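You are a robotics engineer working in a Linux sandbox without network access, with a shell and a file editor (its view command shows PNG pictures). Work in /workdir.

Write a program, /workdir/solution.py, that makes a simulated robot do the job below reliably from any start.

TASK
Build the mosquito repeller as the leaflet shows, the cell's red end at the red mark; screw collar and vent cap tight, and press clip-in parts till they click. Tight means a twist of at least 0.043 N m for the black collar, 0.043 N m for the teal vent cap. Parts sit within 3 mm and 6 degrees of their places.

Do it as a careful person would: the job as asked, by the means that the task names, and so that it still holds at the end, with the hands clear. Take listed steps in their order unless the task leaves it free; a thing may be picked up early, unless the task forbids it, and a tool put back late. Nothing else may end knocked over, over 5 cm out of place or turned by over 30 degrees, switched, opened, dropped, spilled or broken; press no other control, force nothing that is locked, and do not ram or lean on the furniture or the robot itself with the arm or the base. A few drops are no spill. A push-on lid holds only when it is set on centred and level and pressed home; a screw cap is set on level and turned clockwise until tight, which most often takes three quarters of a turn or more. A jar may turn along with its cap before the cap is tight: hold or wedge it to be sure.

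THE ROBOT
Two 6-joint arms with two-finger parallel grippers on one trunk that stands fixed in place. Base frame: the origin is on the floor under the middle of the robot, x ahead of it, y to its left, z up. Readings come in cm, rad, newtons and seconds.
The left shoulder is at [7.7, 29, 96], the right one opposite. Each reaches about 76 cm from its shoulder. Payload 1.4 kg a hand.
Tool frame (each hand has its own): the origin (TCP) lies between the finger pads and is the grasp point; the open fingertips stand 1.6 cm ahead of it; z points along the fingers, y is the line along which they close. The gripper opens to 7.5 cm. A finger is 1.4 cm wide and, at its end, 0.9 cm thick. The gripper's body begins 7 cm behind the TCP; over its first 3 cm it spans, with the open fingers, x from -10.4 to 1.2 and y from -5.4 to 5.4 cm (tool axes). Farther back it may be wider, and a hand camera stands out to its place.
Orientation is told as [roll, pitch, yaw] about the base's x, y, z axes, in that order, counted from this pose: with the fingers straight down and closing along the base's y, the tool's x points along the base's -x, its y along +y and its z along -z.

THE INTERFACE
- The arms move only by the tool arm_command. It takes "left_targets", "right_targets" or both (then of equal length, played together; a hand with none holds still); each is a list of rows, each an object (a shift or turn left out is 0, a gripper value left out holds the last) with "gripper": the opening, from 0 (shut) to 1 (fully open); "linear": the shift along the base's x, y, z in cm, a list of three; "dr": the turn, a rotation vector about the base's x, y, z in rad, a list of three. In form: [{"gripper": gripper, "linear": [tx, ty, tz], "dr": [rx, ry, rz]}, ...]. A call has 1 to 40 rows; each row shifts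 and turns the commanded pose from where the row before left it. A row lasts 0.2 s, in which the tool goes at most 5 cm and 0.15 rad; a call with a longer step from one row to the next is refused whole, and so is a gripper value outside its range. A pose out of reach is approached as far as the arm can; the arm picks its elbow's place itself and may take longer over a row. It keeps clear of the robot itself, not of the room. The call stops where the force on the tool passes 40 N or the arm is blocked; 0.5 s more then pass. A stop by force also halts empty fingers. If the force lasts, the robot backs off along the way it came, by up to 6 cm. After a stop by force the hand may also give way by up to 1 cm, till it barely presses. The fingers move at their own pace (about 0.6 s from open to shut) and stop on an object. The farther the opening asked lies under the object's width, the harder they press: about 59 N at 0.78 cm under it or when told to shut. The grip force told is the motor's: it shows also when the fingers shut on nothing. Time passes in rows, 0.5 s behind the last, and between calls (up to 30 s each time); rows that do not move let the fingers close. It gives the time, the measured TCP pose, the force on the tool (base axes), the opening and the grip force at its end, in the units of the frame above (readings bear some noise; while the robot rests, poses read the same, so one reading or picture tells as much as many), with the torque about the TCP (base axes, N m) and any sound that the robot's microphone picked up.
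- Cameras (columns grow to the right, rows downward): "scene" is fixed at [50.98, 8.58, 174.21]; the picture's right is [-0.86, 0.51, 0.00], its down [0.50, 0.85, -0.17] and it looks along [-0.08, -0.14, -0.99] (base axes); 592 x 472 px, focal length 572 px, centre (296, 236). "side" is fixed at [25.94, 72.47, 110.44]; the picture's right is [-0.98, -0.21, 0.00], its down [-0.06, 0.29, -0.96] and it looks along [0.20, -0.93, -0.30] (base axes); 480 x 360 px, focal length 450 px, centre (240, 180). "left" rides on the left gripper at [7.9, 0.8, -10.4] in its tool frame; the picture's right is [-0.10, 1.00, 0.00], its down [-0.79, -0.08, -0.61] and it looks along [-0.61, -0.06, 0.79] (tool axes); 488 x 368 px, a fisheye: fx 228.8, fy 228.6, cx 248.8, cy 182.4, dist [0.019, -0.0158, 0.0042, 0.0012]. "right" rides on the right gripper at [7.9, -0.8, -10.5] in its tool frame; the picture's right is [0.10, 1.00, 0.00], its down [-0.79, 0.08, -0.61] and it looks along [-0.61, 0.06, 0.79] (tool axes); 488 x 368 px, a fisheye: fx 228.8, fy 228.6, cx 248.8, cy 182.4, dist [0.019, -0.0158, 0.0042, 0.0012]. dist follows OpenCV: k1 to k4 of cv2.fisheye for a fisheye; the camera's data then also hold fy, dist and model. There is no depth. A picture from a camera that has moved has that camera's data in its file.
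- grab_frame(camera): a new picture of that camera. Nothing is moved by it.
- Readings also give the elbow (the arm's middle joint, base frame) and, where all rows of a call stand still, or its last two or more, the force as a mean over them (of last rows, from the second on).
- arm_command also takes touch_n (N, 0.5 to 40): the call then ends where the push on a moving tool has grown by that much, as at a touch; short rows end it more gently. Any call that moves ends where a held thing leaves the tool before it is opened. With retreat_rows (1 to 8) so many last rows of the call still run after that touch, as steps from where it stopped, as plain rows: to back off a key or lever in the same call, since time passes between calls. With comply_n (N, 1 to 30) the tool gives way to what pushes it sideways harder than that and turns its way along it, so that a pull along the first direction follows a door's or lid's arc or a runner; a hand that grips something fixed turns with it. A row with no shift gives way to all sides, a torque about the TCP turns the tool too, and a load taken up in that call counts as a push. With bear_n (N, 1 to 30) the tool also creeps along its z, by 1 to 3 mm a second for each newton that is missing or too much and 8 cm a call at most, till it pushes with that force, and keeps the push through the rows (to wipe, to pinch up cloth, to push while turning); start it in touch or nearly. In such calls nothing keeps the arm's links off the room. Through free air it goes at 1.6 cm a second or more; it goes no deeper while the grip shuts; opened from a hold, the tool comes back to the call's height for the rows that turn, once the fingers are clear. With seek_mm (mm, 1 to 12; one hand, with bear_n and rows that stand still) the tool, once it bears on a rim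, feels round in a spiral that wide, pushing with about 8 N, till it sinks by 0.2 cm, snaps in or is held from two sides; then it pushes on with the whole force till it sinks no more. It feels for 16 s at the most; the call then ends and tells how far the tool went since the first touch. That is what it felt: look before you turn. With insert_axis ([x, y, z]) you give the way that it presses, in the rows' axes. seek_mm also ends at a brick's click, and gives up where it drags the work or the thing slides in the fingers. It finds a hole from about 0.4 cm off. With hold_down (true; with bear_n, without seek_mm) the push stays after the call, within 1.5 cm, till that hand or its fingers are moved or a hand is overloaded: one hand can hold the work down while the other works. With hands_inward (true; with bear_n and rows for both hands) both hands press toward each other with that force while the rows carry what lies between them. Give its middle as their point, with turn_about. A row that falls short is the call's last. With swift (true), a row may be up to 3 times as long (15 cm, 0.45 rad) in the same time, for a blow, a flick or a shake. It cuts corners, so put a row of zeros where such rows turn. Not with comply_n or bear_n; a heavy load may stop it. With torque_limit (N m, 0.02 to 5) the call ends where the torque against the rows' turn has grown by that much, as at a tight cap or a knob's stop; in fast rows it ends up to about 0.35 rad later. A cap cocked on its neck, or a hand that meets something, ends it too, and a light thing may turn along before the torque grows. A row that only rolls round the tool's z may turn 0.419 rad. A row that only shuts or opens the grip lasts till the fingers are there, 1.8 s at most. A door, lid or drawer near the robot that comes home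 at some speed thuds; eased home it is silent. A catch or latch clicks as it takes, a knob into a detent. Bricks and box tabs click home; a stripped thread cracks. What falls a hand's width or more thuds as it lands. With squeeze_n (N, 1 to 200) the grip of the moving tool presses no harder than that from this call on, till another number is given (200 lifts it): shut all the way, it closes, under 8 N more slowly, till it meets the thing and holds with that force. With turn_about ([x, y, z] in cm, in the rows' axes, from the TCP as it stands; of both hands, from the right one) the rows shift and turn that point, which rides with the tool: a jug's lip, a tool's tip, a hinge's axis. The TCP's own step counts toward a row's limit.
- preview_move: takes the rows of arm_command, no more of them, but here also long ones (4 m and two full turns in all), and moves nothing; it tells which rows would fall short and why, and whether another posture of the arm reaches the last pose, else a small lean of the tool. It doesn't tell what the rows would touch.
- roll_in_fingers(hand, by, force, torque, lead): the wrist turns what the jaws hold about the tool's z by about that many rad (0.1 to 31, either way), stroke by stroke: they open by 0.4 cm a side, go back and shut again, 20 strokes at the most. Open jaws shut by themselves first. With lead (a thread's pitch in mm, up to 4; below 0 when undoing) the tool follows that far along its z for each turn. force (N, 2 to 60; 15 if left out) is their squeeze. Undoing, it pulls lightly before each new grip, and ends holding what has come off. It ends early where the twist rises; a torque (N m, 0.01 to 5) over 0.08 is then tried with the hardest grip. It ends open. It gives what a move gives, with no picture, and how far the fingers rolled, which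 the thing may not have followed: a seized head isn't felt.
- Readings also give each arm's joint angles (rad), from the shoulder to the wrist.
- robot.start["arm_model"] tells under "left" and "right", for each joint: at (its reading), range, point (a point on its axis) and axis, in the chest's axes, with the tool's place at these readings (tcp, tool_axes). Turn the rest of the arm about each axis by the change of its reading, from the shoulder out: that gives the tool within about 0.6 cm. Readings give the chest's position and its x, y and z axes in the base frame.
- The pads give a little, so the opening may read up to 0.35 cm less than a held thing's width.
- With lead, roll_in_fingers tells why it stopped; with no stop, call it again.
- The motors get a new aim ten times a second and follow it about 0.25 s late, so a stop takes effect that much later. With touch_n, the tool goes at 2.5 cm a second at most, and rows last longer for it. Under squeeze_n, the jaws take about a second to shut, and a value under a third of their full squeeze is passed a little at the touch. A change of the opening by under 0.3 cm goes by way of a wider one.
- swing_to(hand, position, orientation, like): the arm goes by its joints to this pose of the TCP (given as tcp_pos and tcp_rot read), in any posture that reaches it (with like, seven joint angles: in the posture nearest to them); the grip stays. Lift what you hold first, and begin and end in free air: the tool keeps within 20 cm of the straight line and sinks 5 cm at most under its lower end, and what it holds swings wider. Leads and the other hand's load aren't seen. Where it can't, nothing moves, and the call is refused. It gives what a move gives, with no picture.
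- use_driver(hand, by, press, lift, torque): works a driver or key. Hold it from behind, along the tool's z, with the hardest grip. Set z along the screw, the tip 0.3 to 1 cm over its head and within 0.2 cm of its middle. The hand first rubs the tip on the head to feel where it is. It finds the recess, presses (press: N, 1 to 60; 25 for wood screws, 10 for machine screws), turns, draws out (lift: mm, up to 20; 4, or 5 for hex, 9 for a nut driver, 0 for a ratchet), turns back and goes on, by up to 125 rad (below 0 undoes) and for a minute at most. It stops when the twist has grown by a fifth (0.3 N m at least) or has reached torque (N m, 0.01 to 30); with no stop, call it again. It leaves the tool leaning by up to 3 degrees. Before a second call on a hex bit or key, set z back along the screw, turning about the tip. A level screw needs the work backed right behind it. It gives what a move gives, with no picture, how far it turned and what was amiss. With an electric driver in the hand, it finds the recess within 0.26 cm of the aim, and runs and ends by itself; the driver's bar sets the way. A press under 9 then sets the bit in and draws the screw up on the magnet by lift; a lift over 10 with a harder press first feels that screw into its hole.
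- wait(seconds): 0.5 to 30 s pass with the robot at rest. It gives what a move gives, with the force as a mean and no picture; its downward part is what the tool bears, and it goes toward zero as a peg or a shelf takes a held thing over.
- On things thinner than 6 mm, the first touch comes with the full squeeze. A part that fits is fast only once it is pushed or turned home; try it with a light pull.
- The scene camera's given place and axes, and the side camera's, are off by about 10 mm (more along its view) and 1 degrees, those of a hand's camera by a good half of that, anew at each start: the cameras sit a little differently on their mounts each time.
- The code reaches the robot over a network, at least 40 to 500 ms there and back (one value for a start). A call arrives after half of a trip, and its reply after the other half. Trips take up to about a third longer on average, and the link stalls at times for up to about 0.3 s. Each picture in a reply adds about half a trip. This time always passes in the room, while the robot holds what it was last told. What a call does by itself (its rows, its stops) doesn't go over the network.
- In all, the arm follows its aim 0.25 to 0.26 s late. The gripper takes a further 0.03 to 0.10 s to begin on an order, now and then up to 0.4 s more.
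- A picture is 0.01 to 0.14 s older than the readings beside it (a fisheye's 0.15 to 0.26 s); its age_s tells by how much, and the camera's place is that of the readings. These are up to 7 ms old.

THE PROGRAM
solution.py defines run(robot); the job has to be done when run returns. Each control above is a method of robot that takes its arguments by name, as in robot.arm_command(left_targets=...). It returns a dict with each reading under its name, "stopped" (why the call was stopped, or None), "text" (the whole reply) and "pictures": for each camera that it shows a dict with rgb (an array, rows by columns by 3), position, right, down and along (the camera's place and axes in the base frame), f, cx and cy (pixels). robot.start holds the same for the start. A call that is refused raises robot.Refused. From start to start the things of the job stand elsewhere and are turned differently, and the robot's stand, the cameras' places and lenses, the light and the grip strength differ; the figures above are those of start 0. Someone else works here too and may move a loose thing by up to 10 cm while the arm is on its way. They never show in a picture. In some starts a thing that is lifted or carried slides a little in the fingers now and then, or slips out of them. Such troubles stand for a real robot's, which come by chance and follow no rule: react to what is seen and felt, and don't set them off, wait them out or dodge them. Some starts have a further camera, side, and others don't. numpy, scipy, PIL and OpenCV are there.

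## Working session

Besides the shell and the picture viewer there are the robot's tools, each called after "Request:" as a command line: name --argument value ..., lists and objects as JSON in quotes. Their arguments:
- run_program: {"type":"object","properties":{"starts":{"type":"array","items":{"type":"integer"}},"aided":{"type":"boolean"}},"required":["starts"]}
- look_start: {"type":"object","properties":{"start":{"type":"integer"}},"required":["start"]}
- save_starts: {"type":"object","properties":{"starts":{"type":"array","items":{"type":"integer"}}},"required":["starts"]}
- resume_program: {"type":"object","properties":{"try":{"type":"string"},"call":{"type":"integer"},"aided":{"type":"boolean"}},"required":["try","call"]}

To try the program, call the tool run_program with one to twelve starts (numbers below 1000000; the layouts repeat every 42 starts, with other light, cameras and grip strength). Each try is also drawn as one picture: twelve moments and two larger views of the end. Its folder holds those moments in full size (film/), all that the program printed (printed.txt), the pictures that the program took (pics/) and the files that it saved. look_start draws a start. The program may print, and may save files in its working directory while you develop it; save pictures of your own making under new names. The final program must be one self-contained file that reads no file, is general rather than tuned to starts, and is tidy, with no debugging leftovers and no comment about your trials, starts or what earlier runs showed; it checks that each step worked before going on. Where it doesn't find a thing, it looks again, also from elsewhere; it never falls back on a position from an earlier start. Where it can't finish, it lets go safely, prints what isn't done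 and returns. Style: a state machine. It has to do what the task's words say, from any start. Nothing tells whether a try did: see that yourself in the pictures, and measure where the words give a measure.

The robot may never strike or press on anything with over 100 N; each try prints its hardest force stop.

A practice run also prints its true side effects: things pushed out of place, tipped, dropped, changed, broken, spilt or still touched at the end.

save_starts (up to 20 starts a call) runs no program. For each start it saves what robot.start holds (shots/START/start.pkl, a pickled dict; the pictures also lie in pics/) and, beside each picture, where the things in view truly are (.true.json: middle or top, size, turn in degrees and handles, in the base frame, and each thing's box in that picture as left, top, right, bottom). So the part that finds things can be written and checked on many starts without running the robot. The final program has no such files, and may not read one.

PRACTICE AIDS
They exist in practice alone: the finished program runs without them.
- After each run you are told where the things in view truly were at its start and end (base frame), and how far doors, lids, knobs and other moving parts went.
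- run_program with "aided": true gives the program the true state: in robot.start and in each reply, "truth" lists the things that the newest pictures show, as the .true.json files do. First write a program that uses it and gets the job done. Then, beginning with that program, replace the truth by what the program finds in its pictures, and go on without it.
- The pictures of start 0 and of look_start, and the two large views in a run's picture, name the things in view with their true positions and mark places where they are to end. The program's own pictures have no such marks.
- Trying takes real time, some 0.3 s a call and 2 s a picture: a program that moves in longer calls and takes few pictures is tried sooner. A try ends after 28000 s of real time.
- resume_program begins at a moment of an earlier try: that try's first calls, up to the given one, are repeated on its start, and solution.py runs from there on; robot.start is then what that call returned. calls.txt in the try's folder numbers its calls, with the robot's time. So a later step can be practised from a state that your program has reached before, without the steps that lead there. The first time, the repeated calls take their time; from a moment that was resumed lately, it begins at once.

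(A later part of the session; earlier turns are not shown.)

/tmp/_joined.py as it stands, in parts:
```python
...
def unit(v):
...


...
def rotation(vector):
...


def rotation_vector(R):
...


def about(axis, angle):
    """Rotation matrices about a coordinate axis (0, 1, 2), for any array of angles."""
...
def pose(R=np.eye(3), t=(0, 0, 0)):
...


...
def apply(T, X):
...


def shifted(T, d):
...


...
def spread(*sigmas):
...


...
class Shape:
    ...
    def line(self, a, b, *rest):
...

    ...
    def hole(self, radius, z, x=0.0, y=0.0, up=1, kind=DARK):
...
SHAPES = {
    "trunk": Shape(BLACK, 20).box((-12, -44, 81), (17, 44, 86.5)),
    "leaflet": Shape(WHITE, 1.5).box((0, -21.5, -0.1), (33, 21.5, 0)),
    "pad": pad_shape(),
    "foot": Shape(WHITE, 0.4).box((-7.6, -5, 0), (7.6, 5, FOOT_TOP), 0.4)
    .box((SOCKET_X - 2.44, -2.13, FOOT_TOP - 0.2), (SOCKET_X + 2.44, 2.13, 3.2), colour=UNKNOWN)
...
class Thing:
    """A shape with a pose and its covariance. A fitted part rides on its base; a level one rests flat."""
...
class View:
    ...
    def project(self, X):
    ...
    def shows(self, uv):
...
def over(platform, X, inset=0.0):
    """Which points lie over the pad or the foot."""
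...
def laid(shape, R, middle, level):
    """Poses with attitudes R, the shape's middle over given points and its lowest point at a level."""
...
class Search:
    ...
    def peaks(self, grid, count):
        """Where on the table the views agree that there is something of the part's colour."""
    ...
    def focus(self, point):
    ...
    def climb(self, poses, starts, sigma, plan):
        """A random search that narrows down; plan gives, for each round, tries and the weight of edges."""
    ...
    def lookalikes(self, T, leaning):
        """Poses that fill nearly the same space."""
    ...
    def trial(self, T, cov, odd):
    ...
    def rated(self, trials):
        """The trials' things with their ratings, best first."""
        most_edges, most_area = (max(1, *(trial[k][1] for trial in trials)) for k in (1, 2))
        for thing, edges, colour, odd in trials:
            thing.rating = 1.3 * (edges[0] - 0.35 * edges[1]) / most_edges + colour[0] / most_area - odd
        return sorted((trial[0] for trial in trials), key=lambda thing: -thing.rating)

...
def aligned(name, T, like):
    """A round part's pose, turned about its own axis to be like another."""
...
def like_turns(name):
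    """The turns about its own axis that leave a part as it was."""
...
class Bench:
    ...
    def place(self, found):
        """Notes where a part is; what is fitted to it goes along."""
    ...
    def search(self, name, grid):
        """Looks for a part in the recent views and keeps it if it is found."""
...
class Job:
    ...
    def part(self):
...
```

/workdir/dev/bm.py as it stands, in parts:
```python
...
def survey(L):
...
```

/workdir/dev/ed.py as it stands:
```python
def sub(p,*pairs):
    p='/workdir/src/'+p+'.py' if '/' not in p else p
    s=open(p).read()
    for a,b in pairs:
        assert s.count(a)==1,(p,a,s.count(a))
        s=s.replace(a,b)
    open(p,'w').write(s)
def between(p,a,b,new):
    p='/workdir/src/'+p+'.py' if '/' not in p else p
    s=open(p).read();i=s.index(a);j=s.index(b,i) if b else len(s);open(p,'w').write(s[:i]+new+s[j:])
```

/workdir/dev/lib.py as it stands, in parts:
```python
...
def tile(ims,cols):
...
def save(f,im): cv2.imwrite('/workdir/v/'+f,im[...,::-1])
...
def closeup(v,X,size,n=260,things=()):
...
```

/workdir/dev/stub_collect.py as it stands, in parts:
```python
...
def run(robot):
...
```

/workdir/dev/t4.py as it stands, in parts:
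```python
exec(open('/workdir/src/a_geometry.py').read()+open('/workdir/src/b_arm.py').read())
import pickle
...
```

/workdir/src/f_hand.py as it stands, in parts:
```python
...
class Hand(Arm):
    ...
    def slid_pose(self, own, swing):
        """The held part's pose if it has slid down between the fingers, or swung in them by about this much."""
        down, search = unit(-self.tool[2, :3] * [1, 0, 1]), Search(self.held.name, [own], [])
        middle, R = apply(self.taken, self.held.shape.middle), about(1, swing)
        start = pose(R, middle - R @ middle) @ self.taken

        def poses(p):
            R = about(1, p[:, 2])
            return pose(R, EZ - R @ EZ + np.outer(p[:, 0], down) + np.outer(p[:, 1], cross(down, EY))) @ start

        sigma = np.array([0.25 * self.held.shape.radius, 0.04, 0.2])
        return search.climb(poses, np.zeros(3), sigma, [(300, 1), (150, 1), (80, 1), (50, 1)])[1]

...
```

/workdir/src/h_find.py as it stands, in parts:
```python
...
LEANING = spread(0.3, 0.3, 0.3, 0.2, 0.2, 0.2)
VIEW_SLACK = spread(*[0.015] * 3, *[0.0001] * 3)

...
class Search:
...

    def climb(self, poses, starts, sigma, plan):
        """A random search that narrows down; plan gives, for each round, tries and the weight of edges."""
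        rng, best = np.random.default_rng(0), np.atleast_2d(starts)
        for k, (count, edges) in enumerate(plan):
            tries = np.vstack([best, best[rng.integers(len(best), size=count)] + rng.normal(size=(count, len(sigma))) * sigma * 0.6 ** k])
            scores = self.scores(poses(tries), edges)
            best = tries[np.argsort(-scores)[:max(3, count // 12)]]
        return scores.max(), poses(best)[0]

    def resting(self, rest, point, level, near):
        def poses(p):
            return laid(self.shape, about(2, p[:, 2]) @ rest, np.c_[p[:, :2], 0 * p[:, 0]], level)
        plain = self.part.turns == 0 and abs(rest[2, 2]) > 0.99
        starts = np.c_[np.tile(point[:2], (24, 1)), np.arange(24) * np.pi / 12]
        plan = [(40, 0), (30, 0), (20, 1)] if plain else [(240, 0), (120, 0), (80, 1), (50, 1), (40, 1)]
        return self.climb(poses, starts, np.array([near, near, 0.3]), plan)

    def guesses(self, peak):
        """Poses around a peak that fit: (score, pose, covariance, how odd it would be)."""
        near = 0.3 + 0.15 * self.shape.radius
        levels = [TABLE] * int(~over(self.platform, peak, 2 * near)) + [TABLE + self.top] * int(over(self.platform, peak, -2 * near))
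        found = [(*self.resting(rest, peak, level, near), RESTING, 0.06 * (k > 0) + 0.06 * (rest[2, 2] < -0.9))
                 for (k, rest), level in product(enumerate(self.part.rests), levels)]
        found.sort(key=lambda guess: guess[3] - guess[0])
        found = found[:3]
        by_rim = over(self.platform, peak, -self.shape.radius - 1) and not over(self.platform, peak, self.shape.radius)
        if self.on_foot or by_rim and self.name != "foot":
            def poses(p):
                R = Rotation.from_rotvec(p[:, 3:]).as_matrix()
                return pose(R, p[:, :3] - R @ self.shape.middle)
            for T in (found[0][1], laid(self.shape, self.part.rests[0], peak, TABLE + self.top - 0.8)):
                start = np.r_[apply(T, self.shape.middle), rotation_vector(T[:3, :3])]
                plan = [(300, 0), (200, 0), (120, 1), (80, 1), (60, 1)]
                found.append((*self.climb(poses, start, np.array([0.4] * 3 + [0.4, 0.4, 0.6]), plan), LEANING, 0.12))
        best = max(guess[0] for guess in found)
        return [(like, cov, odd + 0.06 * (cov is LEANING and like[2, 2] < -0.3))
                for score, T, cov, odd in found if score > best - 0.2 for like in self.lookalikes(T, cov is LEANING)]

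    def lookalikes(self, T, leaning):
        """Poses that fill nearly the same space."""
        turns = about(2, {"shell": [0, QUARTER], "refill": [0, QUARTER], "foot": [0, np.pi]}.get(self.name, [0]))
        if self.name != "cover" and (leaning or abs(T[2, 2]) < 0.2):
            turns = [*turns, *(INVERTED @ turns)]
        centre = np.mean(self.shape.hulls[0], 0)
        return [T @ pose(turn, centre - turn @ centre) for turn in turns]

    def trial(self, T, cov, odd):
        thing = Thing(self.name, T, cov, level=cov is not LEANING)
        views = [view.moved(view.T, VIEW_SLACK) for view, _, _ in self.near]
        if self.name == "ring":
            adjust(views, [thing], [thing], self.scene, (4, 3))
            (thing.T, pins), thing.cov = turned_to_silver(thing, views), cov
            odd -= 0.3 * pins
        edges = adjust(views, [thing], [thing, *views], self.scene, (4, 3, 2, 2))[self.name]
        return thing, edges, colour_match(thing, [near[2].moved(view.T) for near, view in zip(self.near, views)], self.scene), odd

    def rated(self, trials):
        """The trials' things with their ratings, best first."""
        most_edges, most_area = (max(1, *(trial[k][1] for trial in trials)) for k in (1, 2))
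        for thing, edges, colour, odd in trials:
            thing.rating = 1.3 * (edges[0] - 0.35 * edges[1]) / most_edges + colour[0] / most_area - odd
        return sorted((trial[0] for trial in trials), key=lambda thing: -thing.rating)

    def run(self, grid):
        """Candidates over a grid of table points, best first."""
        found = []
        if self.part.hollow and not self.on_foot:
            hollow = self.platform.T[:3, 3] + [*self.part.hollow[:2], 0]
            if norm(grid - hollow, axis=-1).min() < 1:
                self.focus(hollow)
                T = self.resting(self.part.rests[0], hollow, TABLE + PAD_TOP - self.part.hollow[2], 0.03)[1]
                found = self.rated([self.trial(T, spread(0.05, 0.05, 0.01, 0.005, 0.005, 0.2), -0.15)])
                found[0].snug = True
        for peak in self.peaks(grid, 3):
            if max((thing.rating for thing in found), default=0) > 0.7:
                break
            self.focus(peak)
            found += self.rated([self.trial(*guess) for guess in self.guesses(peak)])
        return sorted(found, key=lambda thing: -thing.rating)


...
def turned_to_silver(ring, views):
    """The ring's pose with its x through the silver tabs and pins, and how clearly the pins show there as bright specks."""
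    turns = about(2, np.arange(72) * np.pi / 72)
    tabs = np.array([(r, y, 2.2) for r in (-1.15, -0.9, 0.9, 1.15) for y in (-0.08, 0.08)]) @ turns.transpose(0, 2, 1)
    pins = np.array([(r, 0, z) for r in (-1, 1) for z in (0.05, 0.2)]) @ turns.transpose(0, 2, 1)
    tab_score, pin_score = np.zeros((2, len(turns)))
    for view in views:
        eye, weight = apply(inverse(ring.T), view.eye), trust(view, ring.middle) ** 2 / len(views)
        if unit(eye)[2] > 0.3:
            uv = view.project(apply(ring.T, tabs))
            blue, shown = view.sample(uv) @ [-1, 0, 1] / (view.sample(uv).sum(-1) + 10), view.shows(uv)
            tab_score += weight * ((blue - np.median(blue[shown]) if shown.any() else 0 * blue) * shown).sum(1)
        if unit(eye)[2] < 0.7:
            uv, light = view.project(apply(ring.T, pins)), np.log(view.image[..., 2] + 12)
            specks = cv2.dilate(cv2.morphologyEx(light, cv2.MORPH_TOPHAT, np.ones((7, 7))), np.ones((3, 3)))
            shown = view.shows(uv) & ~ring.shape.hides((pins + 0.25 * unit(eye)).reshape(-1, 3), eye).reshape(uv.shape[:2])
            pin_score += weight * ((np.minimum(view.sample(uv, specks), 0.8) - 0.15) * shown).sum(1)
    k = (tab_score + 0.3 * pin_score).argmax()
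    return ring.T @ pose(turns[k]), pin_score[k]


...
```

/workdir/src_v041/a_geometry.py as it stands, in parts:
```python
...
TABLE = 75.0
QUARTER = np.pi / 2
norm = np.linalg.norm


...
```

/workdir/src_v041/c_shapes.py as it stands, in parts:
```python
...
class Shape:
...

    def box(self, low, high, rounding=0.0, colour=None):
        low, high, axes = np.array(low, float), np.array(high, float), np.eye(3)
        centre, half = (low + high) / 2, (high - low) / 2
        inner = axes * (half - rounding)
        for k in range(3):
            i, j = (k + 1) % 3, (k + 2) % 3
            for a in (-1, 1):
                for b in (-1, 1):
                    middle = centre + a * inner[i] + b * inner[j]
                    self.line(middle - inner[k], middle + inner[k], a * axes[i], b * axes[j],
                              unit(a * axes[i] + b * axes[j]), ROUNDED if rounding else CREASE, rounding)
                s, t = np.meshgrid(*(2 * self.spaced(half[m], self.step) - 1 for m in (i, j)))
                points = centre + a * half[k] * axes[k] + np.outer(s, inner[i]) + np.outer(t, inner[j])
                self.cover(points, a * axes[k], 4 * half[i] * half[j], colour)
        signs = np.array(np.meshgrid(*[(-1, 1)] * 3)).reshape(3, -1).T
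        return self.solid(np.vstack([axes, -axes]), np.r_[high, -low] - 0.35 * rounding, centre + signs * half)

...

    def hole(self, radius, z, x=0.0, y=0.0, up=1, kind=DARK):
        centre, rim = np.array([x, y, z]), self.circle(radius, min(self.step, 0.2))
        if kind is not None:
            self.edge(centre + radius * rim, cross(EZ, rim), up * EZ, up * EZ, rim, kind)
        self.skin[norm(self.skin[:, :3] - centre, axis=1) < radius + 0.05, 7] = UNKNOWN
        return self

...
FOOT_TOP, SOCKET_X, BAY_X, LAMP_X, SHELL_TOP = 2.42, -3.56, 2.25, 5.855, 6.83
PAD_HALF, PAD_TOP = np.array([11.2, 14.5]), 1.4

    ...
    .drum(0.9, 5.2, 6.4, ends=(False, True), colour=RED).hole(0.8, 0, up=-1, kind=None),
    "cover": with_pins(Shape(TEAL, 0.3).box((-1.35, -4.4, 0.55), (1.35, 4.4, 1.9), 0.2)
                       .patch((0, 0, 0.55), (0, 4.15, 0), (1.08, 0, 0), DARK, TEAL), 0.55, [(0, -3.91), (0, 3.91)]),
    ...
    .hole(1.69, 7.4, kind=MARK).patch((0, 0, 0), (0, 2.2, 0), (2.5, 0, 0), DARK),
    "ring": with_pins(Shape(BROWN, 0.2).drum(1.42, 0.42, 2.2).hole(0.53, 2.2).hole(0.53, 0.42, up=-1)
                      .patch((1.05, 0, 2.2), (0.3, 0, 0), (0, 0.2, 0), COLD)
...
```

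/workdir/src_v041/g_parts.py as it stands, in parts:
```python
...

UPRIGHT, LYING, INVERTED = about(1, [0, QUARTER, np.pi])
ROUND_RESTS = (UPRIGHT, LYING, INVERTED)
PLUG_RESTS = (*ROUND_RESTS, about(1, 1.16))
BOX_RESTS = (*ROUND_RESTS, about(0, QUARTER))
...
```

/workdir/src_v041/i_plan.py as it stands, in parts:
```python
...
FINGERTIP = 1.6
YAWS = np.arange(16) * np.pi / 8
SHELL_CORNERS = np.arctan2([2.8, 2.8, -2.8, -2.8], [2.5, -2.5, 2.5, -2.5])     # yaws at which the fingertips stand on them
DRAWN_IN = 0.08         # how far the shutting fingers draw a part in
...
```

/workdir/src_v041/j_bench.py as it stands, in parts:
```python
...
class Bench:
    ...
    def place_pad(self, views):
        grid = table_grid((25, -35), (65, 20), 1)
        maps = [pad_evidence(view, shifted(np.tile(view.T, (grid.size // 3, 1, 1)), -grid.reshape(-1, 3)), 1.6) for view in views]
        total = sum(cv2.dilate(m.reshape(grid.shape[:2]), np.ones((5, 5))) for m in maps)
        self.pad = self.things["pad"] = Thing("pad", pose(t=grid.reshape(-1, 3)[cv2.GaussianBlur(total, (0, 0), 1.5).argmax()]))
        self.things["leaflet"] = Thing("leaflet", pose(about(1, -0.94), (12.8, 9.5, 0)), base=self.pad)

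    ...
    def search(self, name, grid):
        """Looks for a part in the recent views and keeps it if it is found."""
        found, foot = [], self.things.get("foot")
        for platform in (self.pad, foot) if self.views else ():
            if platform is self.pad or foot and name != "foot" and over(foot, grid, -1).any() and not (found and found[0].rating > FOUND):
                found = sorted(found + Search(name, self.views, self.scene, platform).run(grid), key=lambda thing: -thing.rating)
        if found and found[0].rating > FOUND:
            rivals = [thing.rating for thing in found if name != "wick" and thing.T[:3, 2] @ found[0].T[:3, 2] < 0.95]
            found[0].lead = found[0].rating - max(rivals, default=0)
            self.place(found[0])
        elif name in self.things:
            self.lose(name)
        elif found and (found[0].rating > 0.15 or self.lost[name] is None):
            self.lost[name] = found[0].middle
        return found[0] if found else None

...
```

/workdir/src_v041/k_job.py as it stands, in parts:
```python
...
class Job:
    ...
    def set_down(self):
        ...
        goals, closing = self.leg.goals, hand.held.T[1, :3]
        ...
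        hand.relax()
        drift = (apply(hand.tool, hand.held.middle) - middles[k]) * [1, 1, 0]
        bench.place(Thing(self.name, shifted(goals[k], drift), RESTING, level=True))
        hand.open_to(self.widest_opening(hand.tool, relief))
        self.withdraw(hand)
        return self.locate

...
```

View /workdir/v/a.png

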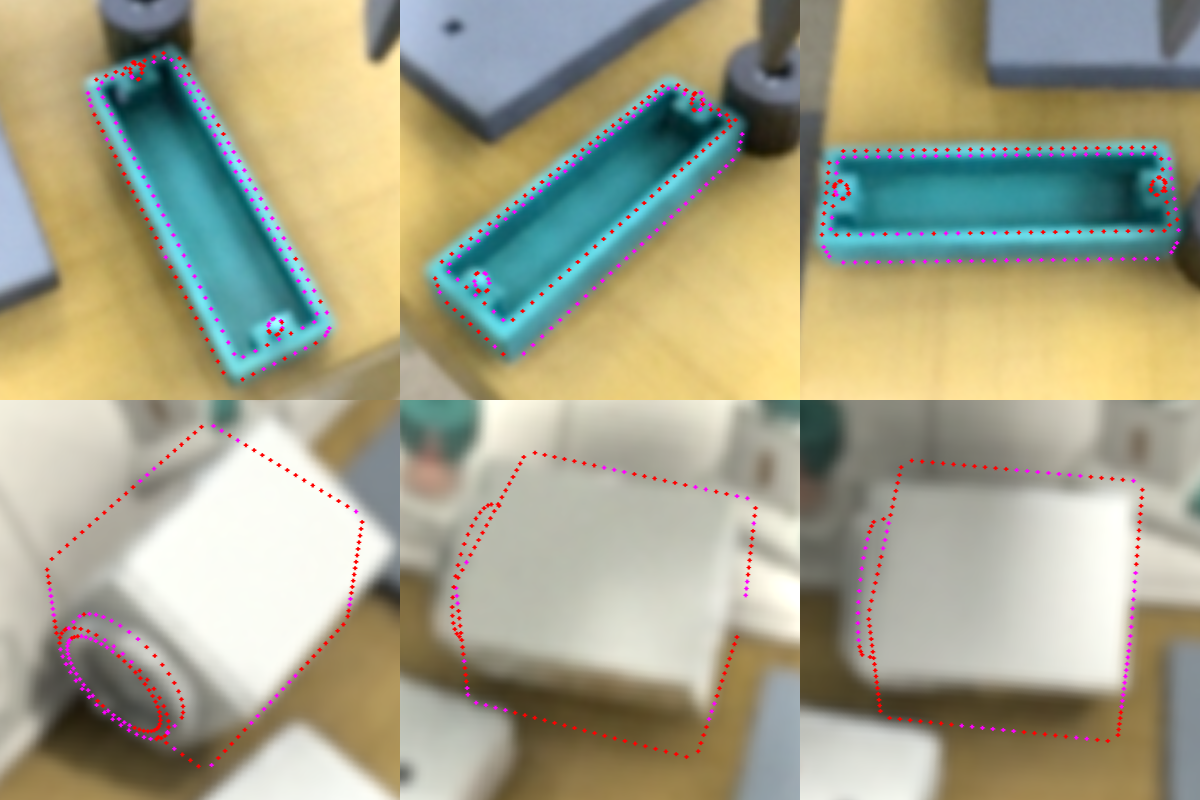

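```bash
cd /workdir/dev; export OMP_NUM_THREADS=1; cat > _e.py <<'E'
from ed import *
sub('c_shapes',('def box(self, low, high, rounding=0.0, colour=None):','def box(self, low, high, rounding=0.0, colour=None, open_below=False):'),
('''                    middle = centre + a * inner[i] + b * inner[j]
                    self.line(middle - inner[k], middle + inner[k], a * axes[i], b * axes[j],
                              unit(a * axes[i] + b * axes[j]), ROUNDED if rounding else CREASE, rounding)
''','''                    outward = a * axes[i] + b * axes[j]
                    bulge = 0 if open_below and outward[2] < 0 else rounding
                    middle = centre + outward * (half - bulge)
                    self.line(middle - inner[k], middle + inner[k], a * axes[i], b * axes[j],
                              unit(outward), ROUNDED if bulge else CREASE, bulge)
'''),
('(1.35, 4.4, 1.9), 0.2)','(1.35, 4.4, 1.9), 0.2, open_below=True)'))
between('h_find','    def climb(','    def lookalikes','''    def climb(self, poses, starts, sigma, plan):
        """Random searches that narrow down, one from each start. Returns their scores and poses, best first.

        The plan gives for each round how many searches go on, the tries of each, and the weight of edges.
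        """
        rng, best = np.random.default_rng(0), np.atleast_2d(starts)
        for k, (searches, count, edges) in enumerate(plan):
            steps = rng.normal(size=(min(searches, len(best)), count, len(sigma))) * sigma * 0.68 ** k
            tries = best[:searches, None] + steps * (np.arange(count) > 0)[:, None]
            scores = self.scores(poses(tries.reshape(-1, len(sigma))), edges).reshape(-1, count)
            order = np.argsort(-scores.max(1))
            best, scores = tries[order, scores.argmax(1)[order]], scores.max(1)[order]
        return list(zip(scores, poses(best)))

    def resting(self, rest, point, level, near):
        def poses(p):
            return laid(self.shape, about(2, p[:, 2]) @ rest, np.c_[p[:, :2], 0 * p[:, 0]], level)
        yaws = YAWS if abs(rest[2, 2]) < 0.99 or self.part.turns == 1 else YAWS[:8 if self.part.turns else 1]
        plan = [(16, 12, 0), (16, 12, 0), (16, 12, 1), (8, 16, 1), (4, 20, 1), (3, 20, 1)]
        return self.climb(poses, [(*point[:2], yaw) for yaw in yaws], np.array([near, near, 0.25]), plan)

    def leaning(self, around):
        """Searches for poses that are tipped out of some others."""
        def poses(p):
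            R = Rotation.from_rotvec(p[:, 3:]).as_matrix()
            return pose(R, p[:, :3] - R @ self.shape.middle)
        tips = [np.eye(3), *(rotation(0.5 * axis) for axis in about(2, YAWS[::3])[..., 0])]
        starts = [np.r_[apply(T, self.shape.middle), rotation_vector(tip @ T[:3, :3])] for T, tip in product(around, tips)]
        plan = [(21, 16, 0), (21, 16, 1), (12, 24, 1), (6, 32, 1), (4, 32, 1), (3, 32, 1)]
        return self.climb(poses, starts, np.array([0.4] * 3 + [0.2] * 3), plan)

    def guesses(self, peak):
        """Poses around a peak that fit: (pose, covariance, how odd it would be)."""
        radius, rests = self.shape.radius, self.part.rests
        near = 0.3 + 0.15 * radius
        levels = [TABLE] * int(~over(self.platform, peak, 2 * near)) + [TABLE + self.top] * int(over(self.platform, peak, -2 * near))
        found = [(score, T, RESTING, 0.06 * (rest is not rests[0]))
                 for rest, level in product(rests, levels) for score, T in self.resting(rest, peak, level, near)]
        by_rim = over(self.platform, peak, -radius - 1) and not over(self.platform, peak, radius)
        by_leaflet = peak[0] + radius > self.platform.T[0, 3] + LEAFLET_X
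        if self.on_foot or (by_rim or by_leaflet) and self.name != "foot":
            usual = max((guess for guess in found if not guess[3]), key=lambda guess: guess[0])[1]
            raised = laid(self.shape, usual[:3, :3], apply(usual, self.shape.middle), TABLE + self.top - 0.8)
            found += [(score, T, LEANING, 0.12) for score, T in self.leaning([raised, max(found, key=lambda guess: guess[0])[1]])]
        found.sort(key=lambda guess: guess[3] - guess[0])
        chosen = []
        for score, T, cov, odd in found:
            for like in self.lookalikes(T, cov is LEANING) if score > found[0][0] - 0.25 and len(chosen) < 7 else ():
                if not any(cov is kind and self.alike(like, other) for other, kind, _ in chosen):
                    chosen.append((like, cov, odd + 0.06 * (cov is LEANING and like[2, 2] < -0.3)))
        return chosen

    def alike(self, A, B):
        twins = A @ like_turns(self.name) if self.part.turns else aligned(self.name, A, B)[None]
        return norm(apply(A, self.shape.middle) - apply(B, self.shape.middle)) < 0.5 and np.abs(twins - B)[:, :3, :3].max((1, 2)).min() < 0.25

''')
sub('h_find',('TABLE + PAD_TOP - self.part.hollow[2], 0.03)[1]','TABLE + PAD_TOP - self.part.hollow[2], 0.03)[0][1]'),('[0.015] * 3, *[0.0001]','[0.03] * 3, *[0.0001]'))
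sub('f_hand',('search.climb(poses, np.zeros(3), sigma, [(300, 1), (150, 1), (80, 1), (50, 1)])[1]','search.climb(poses, np.zeros((12, 3)), sigma, [(12, 25, 1), (6, 25, 1), (3, 25, 1), (2, 25, 1)])[0][1]'))
sub('c_shapes',('PAD_HALF, PAD_TOP = np.array([11.2, 14.5]), 1.4','PAD_HALF, PAD_TOP, LEAFLET_X = np.array([11.2, 14.5]), 1.4, 12.8'))
sub('j_bench',('(12.8, 9.5, 0)','(LEAFLET_X, 9.5, 0)'))
sub('i_plan',('YAWS = np.arange(16) * np.pi / 8\n',''))
sub('a_geometry',('QUARTER = np.pi / 2\n','QUARTER = np.pi / 2\nYAWS = np.arange(16) * np.pi / 8\n'))
E
python3 _e.py; time python3 bc.py 24:cover:2 25:shell:2 31:lens:2 32:lens:4 19:ring:2 15:button:s 9:ring:s
```

```text
24:cover:2 true tilt 180
   r0.69 t180 az-65 d0.1  edges 248/415 colour 2904/5394 odd 0.06
   r0.68 t0 az26 d0.2  edges 99/156 colour 3710/6832 odd 0.00
   r0.60 t177 az-87 d0.1 lean edges 257/415 colour 2947/5477 odd 0.18
   r0.51 t26 az92 d0.1  edges 74/158 colour 3505/6506 odd 0.06
25:shell:2 true tilt 90
   r0.60 t90 az89 d0.2 lean edges 213/348 colour 685/1172 odd 0.12
   r0.57 t95 az87 d0.2 lean edges 199/340 colour 700/1358 odd 0.12
   r0.45 t91 az-91 d0.5 lean edges 177/332 colour 612/1074 odd 0.12
   r0.39 t88 az91 d0.4 lean edges 154/338 colour 644/1217 odd 0.12
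   r0.35 t87 az-92 d0.7 lean edges 147/336 colour 621/1252 odd 0.12
31:lens:2 true tilt 180
   r0.71 t180 az106 d0.1  edges 57/78 colour 131/239 odd 0.06
   r0.68 t0 az153 d0.2  edges 40/65 colour 161/293 odd 0.00
   r0.63 t66 az-70 d0.3  edges 48/88 colour 168/379 odd 0.06
   r0.54 t90 az58 d0.3  edges 44/83 colour 147/336 odd 0.06
   r0.50 t90 az-113 d0.3  edges 45/89 colour 137/342 odd 0.06
32:lens:4 true tilt 90
   r0.80 t90 az179 d0.1  edges 120/182 colour 628/1229 odd 0.06
   r0.55 t66 az173 d0.1  edges 77/178 colour 692/1357 odd 0.06
   r0.41 t90 az-0 d0.6  edges 79/166 colour 434/1202 odd 0.06
   r0.38 t0 az-24 d0.4  edges 52/167 colour 575/1287 odd 0.00
   r0.36 t180 az2 d0.2  edges 69/185 colour 525/1112 odd 0.06
19:ring:2 true tilt 90
   r1.32 t88 az178 d0.1 lean edges 78/100 colour 725/1373 odd -0.27
   r1.25 t90 az178 d0.0  edges 77/107 colour 741/1389 odd -0.24
   r1.15 t88 az179 d0.1 lean edges 79/100 colour 735/1382 odd -0.08
   r0.89 t90 az-1 d0.5  edges 65/83 colour 727/1348 odd 0.07
   r0.86 t94 az-1 d0.6 lean edges 67/81 colour 735/1351 odd 0.13
15:button:s true tilt 90
   r0.71 t66 az99 d0.1  edges 131/235 colour 308/597 odd 0.06
   r0.64 t0 az-145 d0.2  edges 99/211 colour 307/562 odd 0.00
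   r0.55 t90 az-45 d0.3  edges 101/230 colour 298/556 odd 0.06
   r0.51 t90 az-24 d0.3  edges 95/225 colour 287/535 odd 0.06
   r0.48 t180 az87 d0.1  edges 109/251 colour 260/494 odd 0.06
9:ring:s true tilt 33
   r0.49 t90 az-37 d0.3  edges 161/436 colour 608/1170 odd 0.03
   r0.44 t97 az-23 d0.3 lean edges 146/408 colour 634/1223 odd 0.09
   r0.44 t90 az142 d0.2  edges 150/429 colour 574/1116 odd 0.03
   r0.43 t94 az-36 d0.3 lean edges 168/448 colour 607/1204 odd 0.09
   r0.41 t0 az98 d0.6  edges 218/437 colour 275/796 odd 0.00
real	0m12.855s
user	0m12.174s
sys	0m0.233s
```

View /workdir/v/a.png

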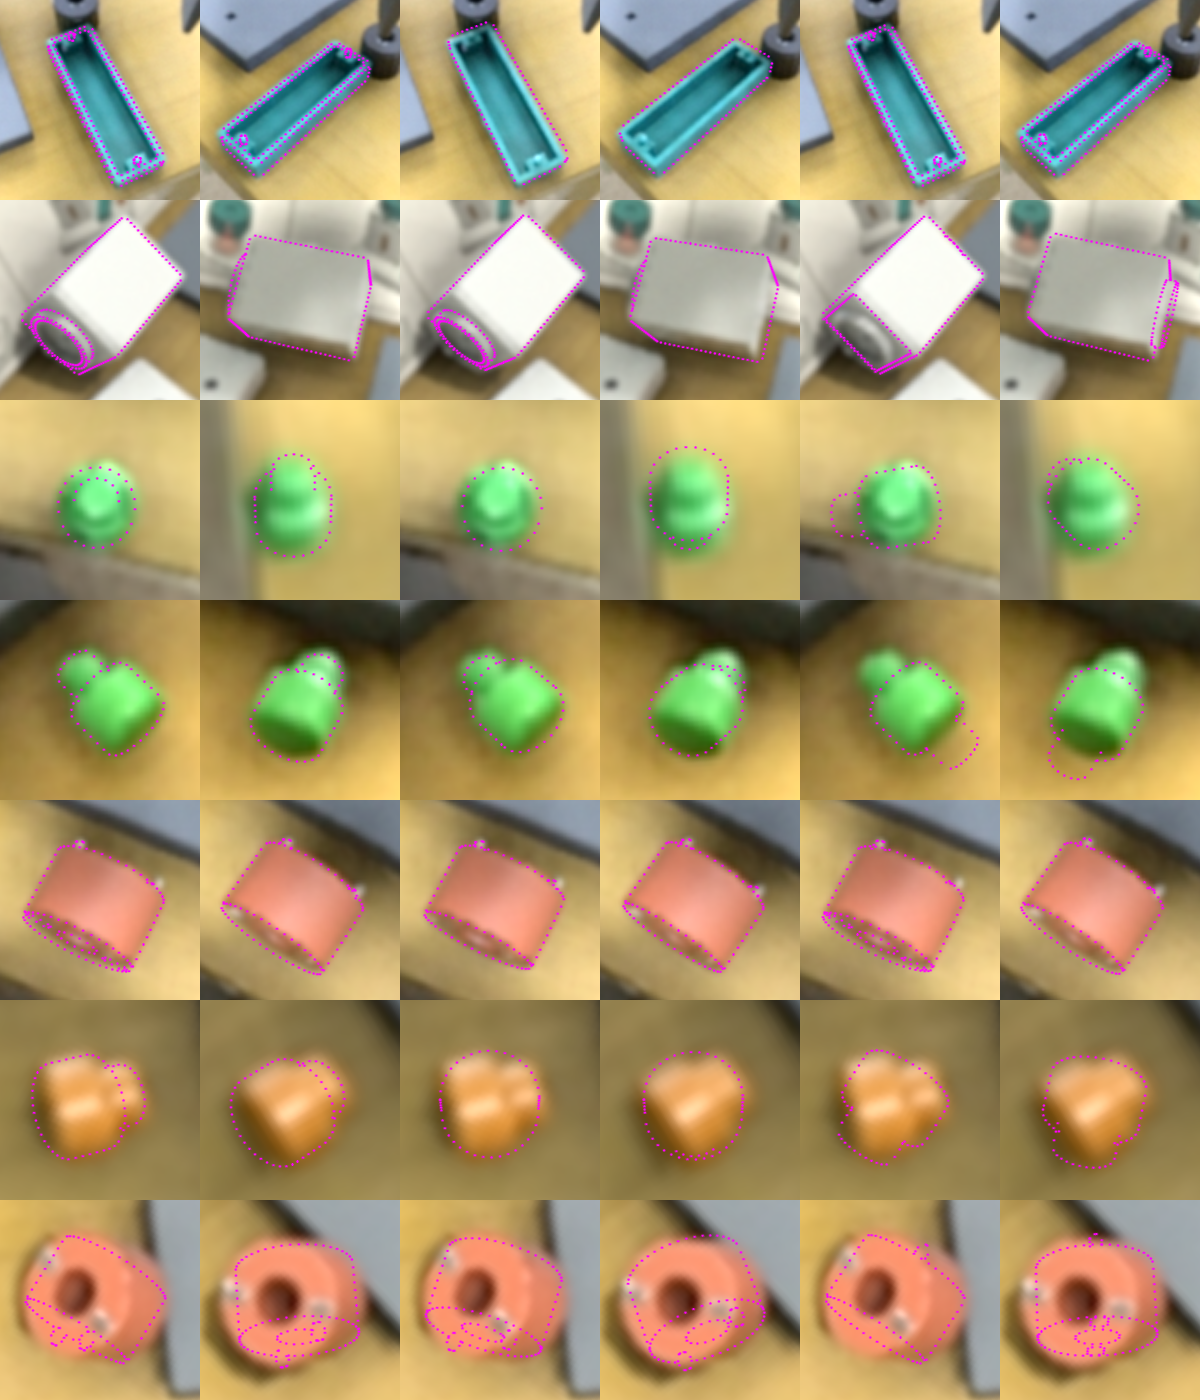

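```bash
cd /workdir/dev; export OMP_NUM_THREADS=1; cat > _e.py <<'E'
from ed import *
between('h_find','    def leaning(','    def alike','''    def leaning(self, T):
        """Searches for poses that are tipped out of pose T."""
        def poses(p):
            R = Rotation.from_rotvec(p[:, 3:]).as_matrix()
            return pose(R, p[:, :3] - R @ self.shape.middle)
        tips = [np.eye(3), *(rotation(0.5 * axis) for axis in about(2, YAWS[::2])[..., 0])]
        starts = [np.r_[apply(T, self.shape.middle), rotation_vector(tip @ T[:3, :3])] for tip in tips]
        plan = [(9, 20, 0), (9, 20, 1), (6, 24, 1), (4, 30, 1), (3, 30, 1), (2, 30, 1)]
        return self.climb(poses, starts, np.array([0.4] * 3 + [0.15] * 3), plan)

    def guesses(self, peak):
        """Poses around a peak that fit: (pose, covariance, how odd it would be)."""
        radius, rests = self.shape.radius, self.part.rests
        near = 0.3 + 0.15 * radius
        levels = [TABLE] * int(~over(self.platform, peak, 2 * near)) + [TABLE + self.top] * int(over(self.platform, peak, -2 * near))
        found = [(score, T, RESTING, 0.05 * (rest is not rests[0]))
                 for rest, level in product(rests, levels) for score, T in self.resting(rest, peak, level, near)[:2]]
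        by_rim = over(self.platform, peak, -radius - 1) and not over(self.platform, peak, radius)
        by_leaflet = peak[0] + radius > self.platform.T[0, 3] + LEAFLET_X
        if self.on_foot or (by_rim or by_leaflet) and self.name != "foot":
            usual, best = found[0][1], max(found, key=lambda guess: guess[0])[1]
            for start in [usual] + [best] * (not self.alike(usual, best)):
                start = shifted(start, (0.4 if start[2, 3] < TABLE + self.top - 0.1 else -0.4) * EZ)
                found += [(score, T, LEANING, 0.1) for score, T in self.leaning(start)]
        found.sort(key=lambda guess: -guess[0])
        chosen = []
        for score, T, cov, odd in found:
            for like in self.lookalikes(T, cov is LEANING) if score > found[0][0] - 0.25 else ():
                if not any(cov is kind and self.alike(like, other) for other, kind, _ in chosen):
                    chosen.append((like, cov, odd + 0.06 * (cov is LEANING and like[2, 2] < -0.3)))
        return chosen

''')
sub('h_find',('''1.3 * (edges[0] - 0.35 * edges[1]) / most_edges + colour[0] / most_area - odd''','''1.3 * (edges[0] - 0.35 * edges[1]) / most_edges + colour[0] / (most_area ** 0.3 * max(colour[1], 1) ** 0.7) - odd'''),
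('odd -= 0.3 * pins','odd -= np.clip(0.3 * pins, -0.1, 0.2)'))
sub('c_shapes',('''y=0.0, up=1, kind=DARK):''','''y=0.0, up=1, kind=DARK, colour=UNKNOWN):'''),('radius + 0.05, 7] = UNKNOWN','radius + 0.05, 7] = colour'),
('.hole(0.53, 2.2).hole(0.53, 0.42, up=-1)','.hole(0.53, 2.2, colour=BROWN).hole(0.53, 0.42, up=-1, colour=BROWN)'))
E
python3 _e.py; time python3 bc.py 24:cover:2 25:shell:2 31:lens:2 32:lens:4 19:ring:2 15:button:s 9:ring:s 6:button:s
```

```text
24:cover:2 true tilt 180
   r0.77 t180 az-65 d0.1  edges 248/415 colour 2904/5394 odd 0.05
   r0.69 t177 az-91 d0.1 lean edges 256/415 colour 2946/5466 odd 0.16
   r0.68 t0 az26 d0.2  edges 99/156 colour 3710/6832 odd 0.00
   r0.64 t5 az79 d0.2 lean edges 117/156 colour 3632/6670 odd 0.10
   r0.54 t26 az92 d0.1  edges 74/158 colour 3505/6506 odd 0.05
25:shell:2 true tilt 90
   r0.75 t93 az88 d0.0 lean edges 220/342 colour 690/1253 odd 0.10
   r0.61 t91 az-91 d0.5 lean edges 182/332 colour 588/1042 odd 0.10
   r0.57 t88 az-93 d0.5 lean edges 168/336 colour 640/1119 odd 0.10
   r0.48 t93 az85 d0.2 lean edges 149/342 colour 732/1450 odd 0.10
   r0.36 t86 az-96 d0.6 lean edges 131/367 colour 683/1407 odd 0.10
31:lens:2 true tilt 180
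   r0.85 t180 az106 d0.1  edges 57/78 colour 131/239 odd 0.05
   r0.76 t0 az153 d0.2  edges 40/65 colour 161/293 odd 0.00
   r0.64 t66 az-70 d0.3  edges 48/88 colour 168/379 odd 0.05
   r0.58 t90 az58 d0.3  edges 44/83 colour 147/336 odd 0.05
   r0.54 t90 az-113 d0.3  edges 45/89 colour 137/342 odd 0.05
32:lens:4 true tilt 90
   r0.84 t90 az179 d0.1  edges 120/182 colour 628/1229 odd 0.05
   r0.56 t66 az173 d0.1  edges 77/178 colour 692/1357 odd 0.05
   r0.45 t90 az-0 d0.6  edges 79/166 colour 434/1202 odd 0.05
   r0.43 t180 az2 d0.2  edges 69/185 colour 525/1112 odd 0.05
   r0.39 t0 az-24 d0.4  edges 52/167 colour 575/1287 odd 0.00
19:ring:2 true tilt 90
   r0.93 t90 az178 d0.0  edges 77/107 colour 741/1389 odd -0.15
   r0.91 t88 az179 d0.1 lean edges 81/105 colour 734/1377 odd -0.10
   r0.90 t88 az179 d0.1 lean edges 79/101 colour 731/1377 odd -0.10
   r0.71 t93 az-1 d0.5 lean edges 66/80 colour 728/1341 odd 0.05
   r0.69 t90 az-1 d0.5  edges 65/83 colour 727/1348 odd 0.06
15:button:s true tilt 90
   r0.72 t66 az99 d0.1  edges 131/235 colour 308/597 odd 0.05
   r0.67 t0 az-145 d0.2  edges 99/211 colour 307/562 odd 0.00
   r0.56 t180 az87 d0.1  edges 109/251 colour 260/494 odd 0.05
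   r0.55 t90 az-24 d0.3  edges 95/225 colour 287/535 odd 0.05
   r0.42 t90 az148 d0.3  edges 87/240 colour 260/561 odd 0.05
9:ring:s true tilt 33
   r0.95 t149 az-92 d0.2 lean edges 307/408 colour 768/1509 odd 0.04
   r0.95 t150 az-93 d0.2 lean edges 304/407 colour 766/1509 odd 0.04
   r0.93 t150 az-91 d0.2 lean edges 300/409 colour 768/1507 odd 0.04
   r0.91 t30 az89 d0.0 lean edges 314/398 colour 673/1304 odd 0.10
   r0.91 t31 az90 d0.0 lean edges 312/398 colour 674/1300 odd 0.10
6:button:s true tilt 0
   r0.74 t0 az167 d0.1  edges 125/201 colour 248/546 odd 0.00
   r0.57 t66 az138 d0.2  edges 120/236 colour 242/587 odd 0.05
   r0.44 t180 az116 d0.1  edges 105/234 colour 182/466 odd 0.05
   r0.44 t90 az-69 d0.2  edges 91/222 colour 227/538 odd 0.05
   r0.30 t90 az110 d0.4  edges 83/236 colour 191/545 odd 0.05
real	0m17.188s
user	0m16.633s
sys	0m0.234s
```

```bash
cd /workdir/dev; export OMP_NUM_THREADS=1; cat > _e.py <<'E'
from ed import *
sub('h_find',('''        return [T @ pose(turn, centre - turn @ centre) for turn in turns]
''','''        likes = T @ pose(np.array(turns), centre - np.array(turns) @ centre)
        if self.part.rests is PLUG_RESTS and abs(T[2, 2]) < 0.5 and not leaning:
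            likes = np.vstack([likes, pose(about(2, np.arctan2(T[1, 2], T[0, 2])) @ np.array([LYING, PROPPED]), T[:3, 3])])
        level = apply(T, self.shape.corners)[:, 2].min()
        return likes if leaning else laid(self.shape, likes[:, :3, :3], likes[:, :3] @ [*self.shape.middle, 1], level)
'''),
('''        if unit(eye)[2] < 0.7:
''','''        if abs(unit(eye)[2]) < 0.7:
'''),
('''    def run(self, grid):
        """Candidates over a grid of table points, best first."""
        found = []
''','''    def run(self, grid, known=None):
        """Candidates over a grid of table points, best first. A known pose gets the benefit of the doubt."""
        found = []
        if known and not known.snug and not known.base and known.lead > 0.2 and not self.on_foot:
            self.focus(known.middle)
            found = self.rated([self.trial(known.T, RESTING if known.level else LEANING, -0.08)])
            if found[0].rating > 1:
                return found
'''),
('''                found = self.rated([self.trial(T, spread(0.05, 0.05, 0.01, 0.005, 0.005, 0.2), -0.15)])
                found[0].snug = True
        for peak in self.peaks(grid, 3):
            if max((thing.rating for thing in found), default=0) > 0.7:
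                break
            self.focus(peak)
            found += self.rated([self.trial(*guess) for guess in self.guesses(peak)])
''','''                found = self.rated([self.trial(T, spread(0.05, 0.05, 0.01, 0.005, 0.005, 0.2), -0.15)]) + found
                found[0].snug = True
                if found[0].rating > SURE:
                    return found[:1]
        for peak in self.peaks(grid, 3):
            self.focus(peak)
            here = self.rated([self.trial(*guess) for guess in self.guesses(peak)])
            found += here
            if here[0].rating > SURE and self.shape.colour in VIVID or here[0].rating > 1:
                break
'''))
sub('g_parts',('UPRIGHT, LYING, INVERTED = about(1, [0, QUARTER, np.pi])','UPRIGHT, PROPPED, LYING, INVERTED = about(1, [0, 1.16, QUARTER, np.pi])'),('(*ROUND_RESTS, about(1, 1.16))','(*ROUND_RESTS, PROPPED)'))
sub('j_bench',('platform).run(grid), key','platform).run(grid, known), key'),('found, foot = [], self.things.get("foot")','found, known, foot = [], self.things.get(name), self.things.get("foot")'))
sub('k_job',('''        bench.place(Thing(self.name, shifted(goals[k], drift), RESTING, level=True))
''','''        bench.place(Thing(self.name, shifted(goals[k], drift), RESTING, level=True))
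        bench.things[self.name].lead = 1.0
'''))
E
python3 _e.py; (python3 bm.py 0 > /tmp/a.txt 2>&1 & python3 bm.py 1 > /tmp/b.txt 2>&1; wait); sort -n /tmp/a.txt /tmp/b.txt
```

```text
0 41s 
1 36s 
2 27s holder r0.58 lead0.03 d0.2 t90/68
3 19s 
4 29s 
5 32s collar r0.79 lead0.07 d33.2 t90/90
6 28s 
7 38s 
8 38s lens r0.76 lead0.08 d0.1 t180/5
9 40s 
10 36s 
11 31s button r0.70 lead0.00 d0.2 t0/64
12 45s 
13 23s 
14 31s 
15 24s 
16 14s 
17 22s 
18 32s cover r0.61 lead0.01 d0.4 t26/0
19 19s 
20 44s 
21 24s 
22 31s 
23 46s shell r0.50 lead0.15 d0.6 t25/22
24 32s 
25 55s lens r0.42 lead0.01 d0.1 t66/7
26 18s lens r0.63 lead0.02 d0.1 t180/0
27 26s 
28 25s 
29 23s 
30 19s lens r0.75 lead0.06 d0.0 t9/0
31 25s 
32 30s 
33 24s 
34 27s cover r1.11 lead0.20 d0.0 t26/42
```

```bash
cd /workdir/dev; export OMP_NUM_THREADS=1; cat > bs.py <<'E'
from bm import *
ims=[]
for a in sys.argv[1:]:
    L,n=a.split(':');c,b,tr=survey(int(L));t=b.things[n];p=t.middle;print(p,tr[n])
    vs=sorted(b.views,key=lambda v:norm(v.eye-p)+99*~v.shows(v.project(p)))[:3]
    for v in vs: ims+=[closeup(v,p,t.shape.radius+2,200),closeup(v,p,t.shape.radius+2,200,[t])]
save('a.png',tile(ims,6))
E
python3 bs.py 5:collar 23:shell
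```

```text
5 38s collar r0.79 lead0.07 d33.2 t90/90
[53.78  8.72 77.67] {'name': 'black collar', 'centre': [52.4, -25.0, 76.3], 'size': [2.7, 2.6, 2.2], 'yaw': -178.0, 'tilt': 90, 'foot_top_z': [74.6, 78.0], 'box': [118, 217, 131, 229]}
23 45s shell r0.50 lead0.15 d0.6 t25/22
[51.36 -3.34 79.04] {'name': 'white heater shell', 'centre': [51.6, -1.6, 79.8], 'size': [5.6, 5.0, 7.4], 'yaw': 35.0, 'tilt': 22, 'foot_top_z': [75.0, 84.6], 'box': [190, 210, 234, 259]}
```

View /workdir/v/a.png

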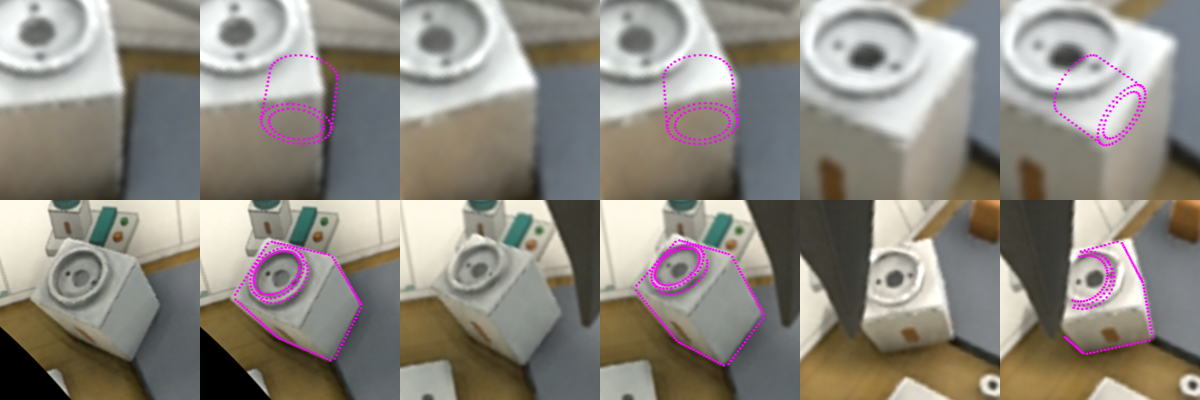

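```bash
cd /workdir/dev; export OMP_NUM_THREADS=1; cat > _e.py <<'E'
from ed import *
sub('h_find',('''        most_edges, most_area = (max(1, *(trial[k][1] for trial in trials)) for k in (1, 2))
''','''        most_edges, most_area = (max(least, *(trial[k][1] for trial in trials)) for k, least in ((1, 0.3 * len(self.shape.edges)), (2, 100)))
'''),('max(colour[1], 1) ** 0.7','max(colour[1], 100) ** 0.7'))
E
python3 _e.py; python3 - <<'E'
from lib import *
print({n:len(s.edges) for n,s in SHAPES.items()})
E
(python3 bi.py 0 > /tmp/a.txt 2>&1 & python3 bi.py 1 > /tmp/b.txt 2>&1; python3 bm.py 0 5; wait); sort -n /tmp/a.txt /tmp/b.txt
```

```text
{'trunk': 32, 'leaflet': 212, 'pad': 510, 'foot': 486, 'cell': 100, 'cover': 274, 'lens': 80, 'button': 112, 'refill': 202, 'holder': 146, 'collar': 150, 'wick': 80, 'shell': 424, 'ring': 206, 'cap': 224}
5 33s 
18 holder 2s O r0.79 lead0.23 d0.0 t66/68
19 ring 2s O r0.93 lead0.21 d0.0 t90/90
21 collar 9s O r0.82 lead0.03 d0.1 t90/90 | O r0.84 lead0.05 d0.1 t90/90 | O r0.86 lead0.08 d0.1 t90/90
23 shell 10s O r0.48 lead0.11 d0.3 t25/22 | O r0.63 lead0.15 d0.2 t22/22 | X r0.35 lead0.00 d0.3 t20/22 y14
24 cap 1s O r0.82 lead0.46 d0.1 t24/24
24 cover 5s O r0.77 lead0.09 d0.1 t180/180 | O r0.75 lead0.13 d0.1 t180/180 | O r0.74 lead0.07 d0.1 t180/180
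25 lens 6s O r0.81 lead0.12 d0.0 t11/7 | O r0.77 lead0.18 d0.0 t9/7 | O r0.73 lead0.19 d0.1 t7/7
25 shell 11s O r0.74 lead0.13 d0.0 t93/90 | O r0.53 lead0.16 d0.3 t93/90 | X r0.56 lead0.11 d0.7 t97/90
26 ring 8s O r0.84 lead0.20 d0.1 t90/90 | O r0.85 lead0.19 d0.1 t90/90 | O r0.82 lead0.16 d0.1 t90/90
27 cover 1s O r1.18 lead0.30 d0.1 t34/35
29 cover 3s O r0.69 lead0.17 d0.1 t7/6 | O r1.04 lead0.39 d0.1 t6/6
31 lens 4s O r0.85 lead0.09 d0.1 t180/180 | O r0.79 lead0.03 d0.1 t180/180 | X r0.79 lead0.08 d0.1 t0/180
32 cap 2s O r0.75 lead0.41 d0.1 t30/30
32 collar 9s O r0.71 lead0.10 d0.1 t90/90 | O r0.79 lead0.06 d0.1 t90/90 | O r0.80 lead0.07 d0.1 t90/90
32 lens 1s O r0.90 lead0.20 d0.1 t90/90
34 cover 0s 
```

```bash
cd /workdir/dev; export OMP_NUM_THREADS=1; cat > _e.py <<'E'
from ed import *
sub('h_find',('''        if known and not known.snug and not known.base and known.lead > 0.2 and not self.on_foot:
            self.focus(known.middle)
            found = self.rated([self.trial(known.T, RESTING if known.level else LEANING, -0.08)])
            if found[0].rating > 1:
                return found
''','''        if known and not (known.snug or known.base or self.on_foot):
            self.focus(known.middle)
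            found = self.rated([self.trial(known.T, RESTING if known.level else LEANING, 0.05 * (not known.level) - 0.08 * (known.lead > 0.2) + 0.03)])
            if found[0].rating > 1 and known.lead > 0.2:
                return found
'''),
('[thing, *views], self.scene, (4, 3, 2, 2))','[thing, *views], self.scene, ROUGH[2 if self.shape.radius > 3 else 4:])'),
('0.05 * (rest is not rests[0])','0.03 * (rest is not rests[0])'))
E
python3 _e.py; grep -h "robot's body\|meet the" ../runs/0[2-4]*/replies.txt | python3 -c "
import sys,re
for l in sys.stdin:
    h=re.search(r'(left|right) hand out',l)
    if not h: continue
    h=h[1];print(l.split('|')[0],h,re.search(h+r'_tcp_pos: (\[.*?\])',l)[1],re.search(h+r'_tcp_rot: (\[.*?\])',l)[1],re.search(r'\(row.*?\)',l)[0][:90])
" | awk '!s[$2 substr($3,1,4) substr($4,1,4)]++' | head -20; grep -n "out of reach" ../runs/03[78]*/log.txt ../runs/039*/log.txt ../runs/040*/log.txt| grep '!!' | sed 's/.*runs.//; s/log.txt//; s/approached as far as the arm can//' | cut -c1-170 | awk -F: '!s[$1]++'
```

```text
1054  right [19.92, -40.13, 90.4] [0.033, -0.15, -0.747] (row 5: the arm would meet the robot's body; short by 0.4 cm and 0.07 rad)
383  right [41.16, 7.39, 78.99] [0.691, -0.986, -1.202] (row 10: the arm would meet the robot's body; short by 2.2 cm and 0.14 rad)
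607  left [18.3, 26.67, 91.29] [0.038, -0.447, -1.752] (row 9: the arm would meet the robot's body; short by 0.4 cm and 0.07 rad)
31  right [22.01, -23.97, 83.8] [0.016, -0.11, -0.108] (row 3: the arm would meet the robot's body; short by 0.2 cm and 0.087 rad)
33  right [21.83, -23.98, 83.65] [0.007, -0.099, -0.061] (row 2: the arm would meet the robot's body; short by 0.3 cm and 0.087 rad)
038_start504/:55:   !!  left hand out of reach, : row 10 (row 10: joint 6 at its end (1 is at the shoulder); short by 0.3 cm and 0.14 rad)
038_start505/:56:   !!  left hand out of reach, : row 10 (row 10: joint 6 at its end (1 is at the shoulder); short by 0.3 cm and 0.122 rad)
038_start514/:38:   !!  left hand out of reach, : row 10 (row 10: joint 6 at its end (1 is at the shoulder); short by 0.4 cm and 0.14 rad)
038_start516/:83:   !!  left hand out of reach, : row 10 (row 10: joint 6 at its end (1 is at the shoulder); short by 0.3 cm and 0.14 rad)
038_start520/:33:   !! stopped in row 11 (right hand): the force on the tool passed its limit at 40 N (the readings are from after the stop) right hand out of reach, : ro
038_start521/:33:   !!  left hand out of reach, : row 10 (row 10: joint 6 at its end (1 is at the shoulder); short by 0.4 cm and 0.14 rad)
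038_start524/:33:   !!  right hand out of reach, : row 12 (row 12: joint 4, 6 at its end (1 is at the shoulder); short by 0.3 cm and 0.14 rad)
038_start532/:40:   !!  left hand out of reach, : row 10 (row 10: joint 6 at its end (1 is at the shoulder); short by 0.3 cm and 0.14 rad)
038_start533/:46:   !!  left hand out of reach, : row 10 (row 10: joint 6 at its end (1 is at the shoulder); short by 0.3 cm and 0.14 rad)
038_start534/:57:   !!  left hand out of reach, : row 10 (row 10: joint 6 at its end (1 is at the shoulder); short by 0.4 cm and 0.14 rad)
038_start537/:40:   !!  left hand out of reach, : row 9 (row 9: joint 6 at its end (1 is at the shoulder); short by 0.3 cm and 0.14 rad)
```

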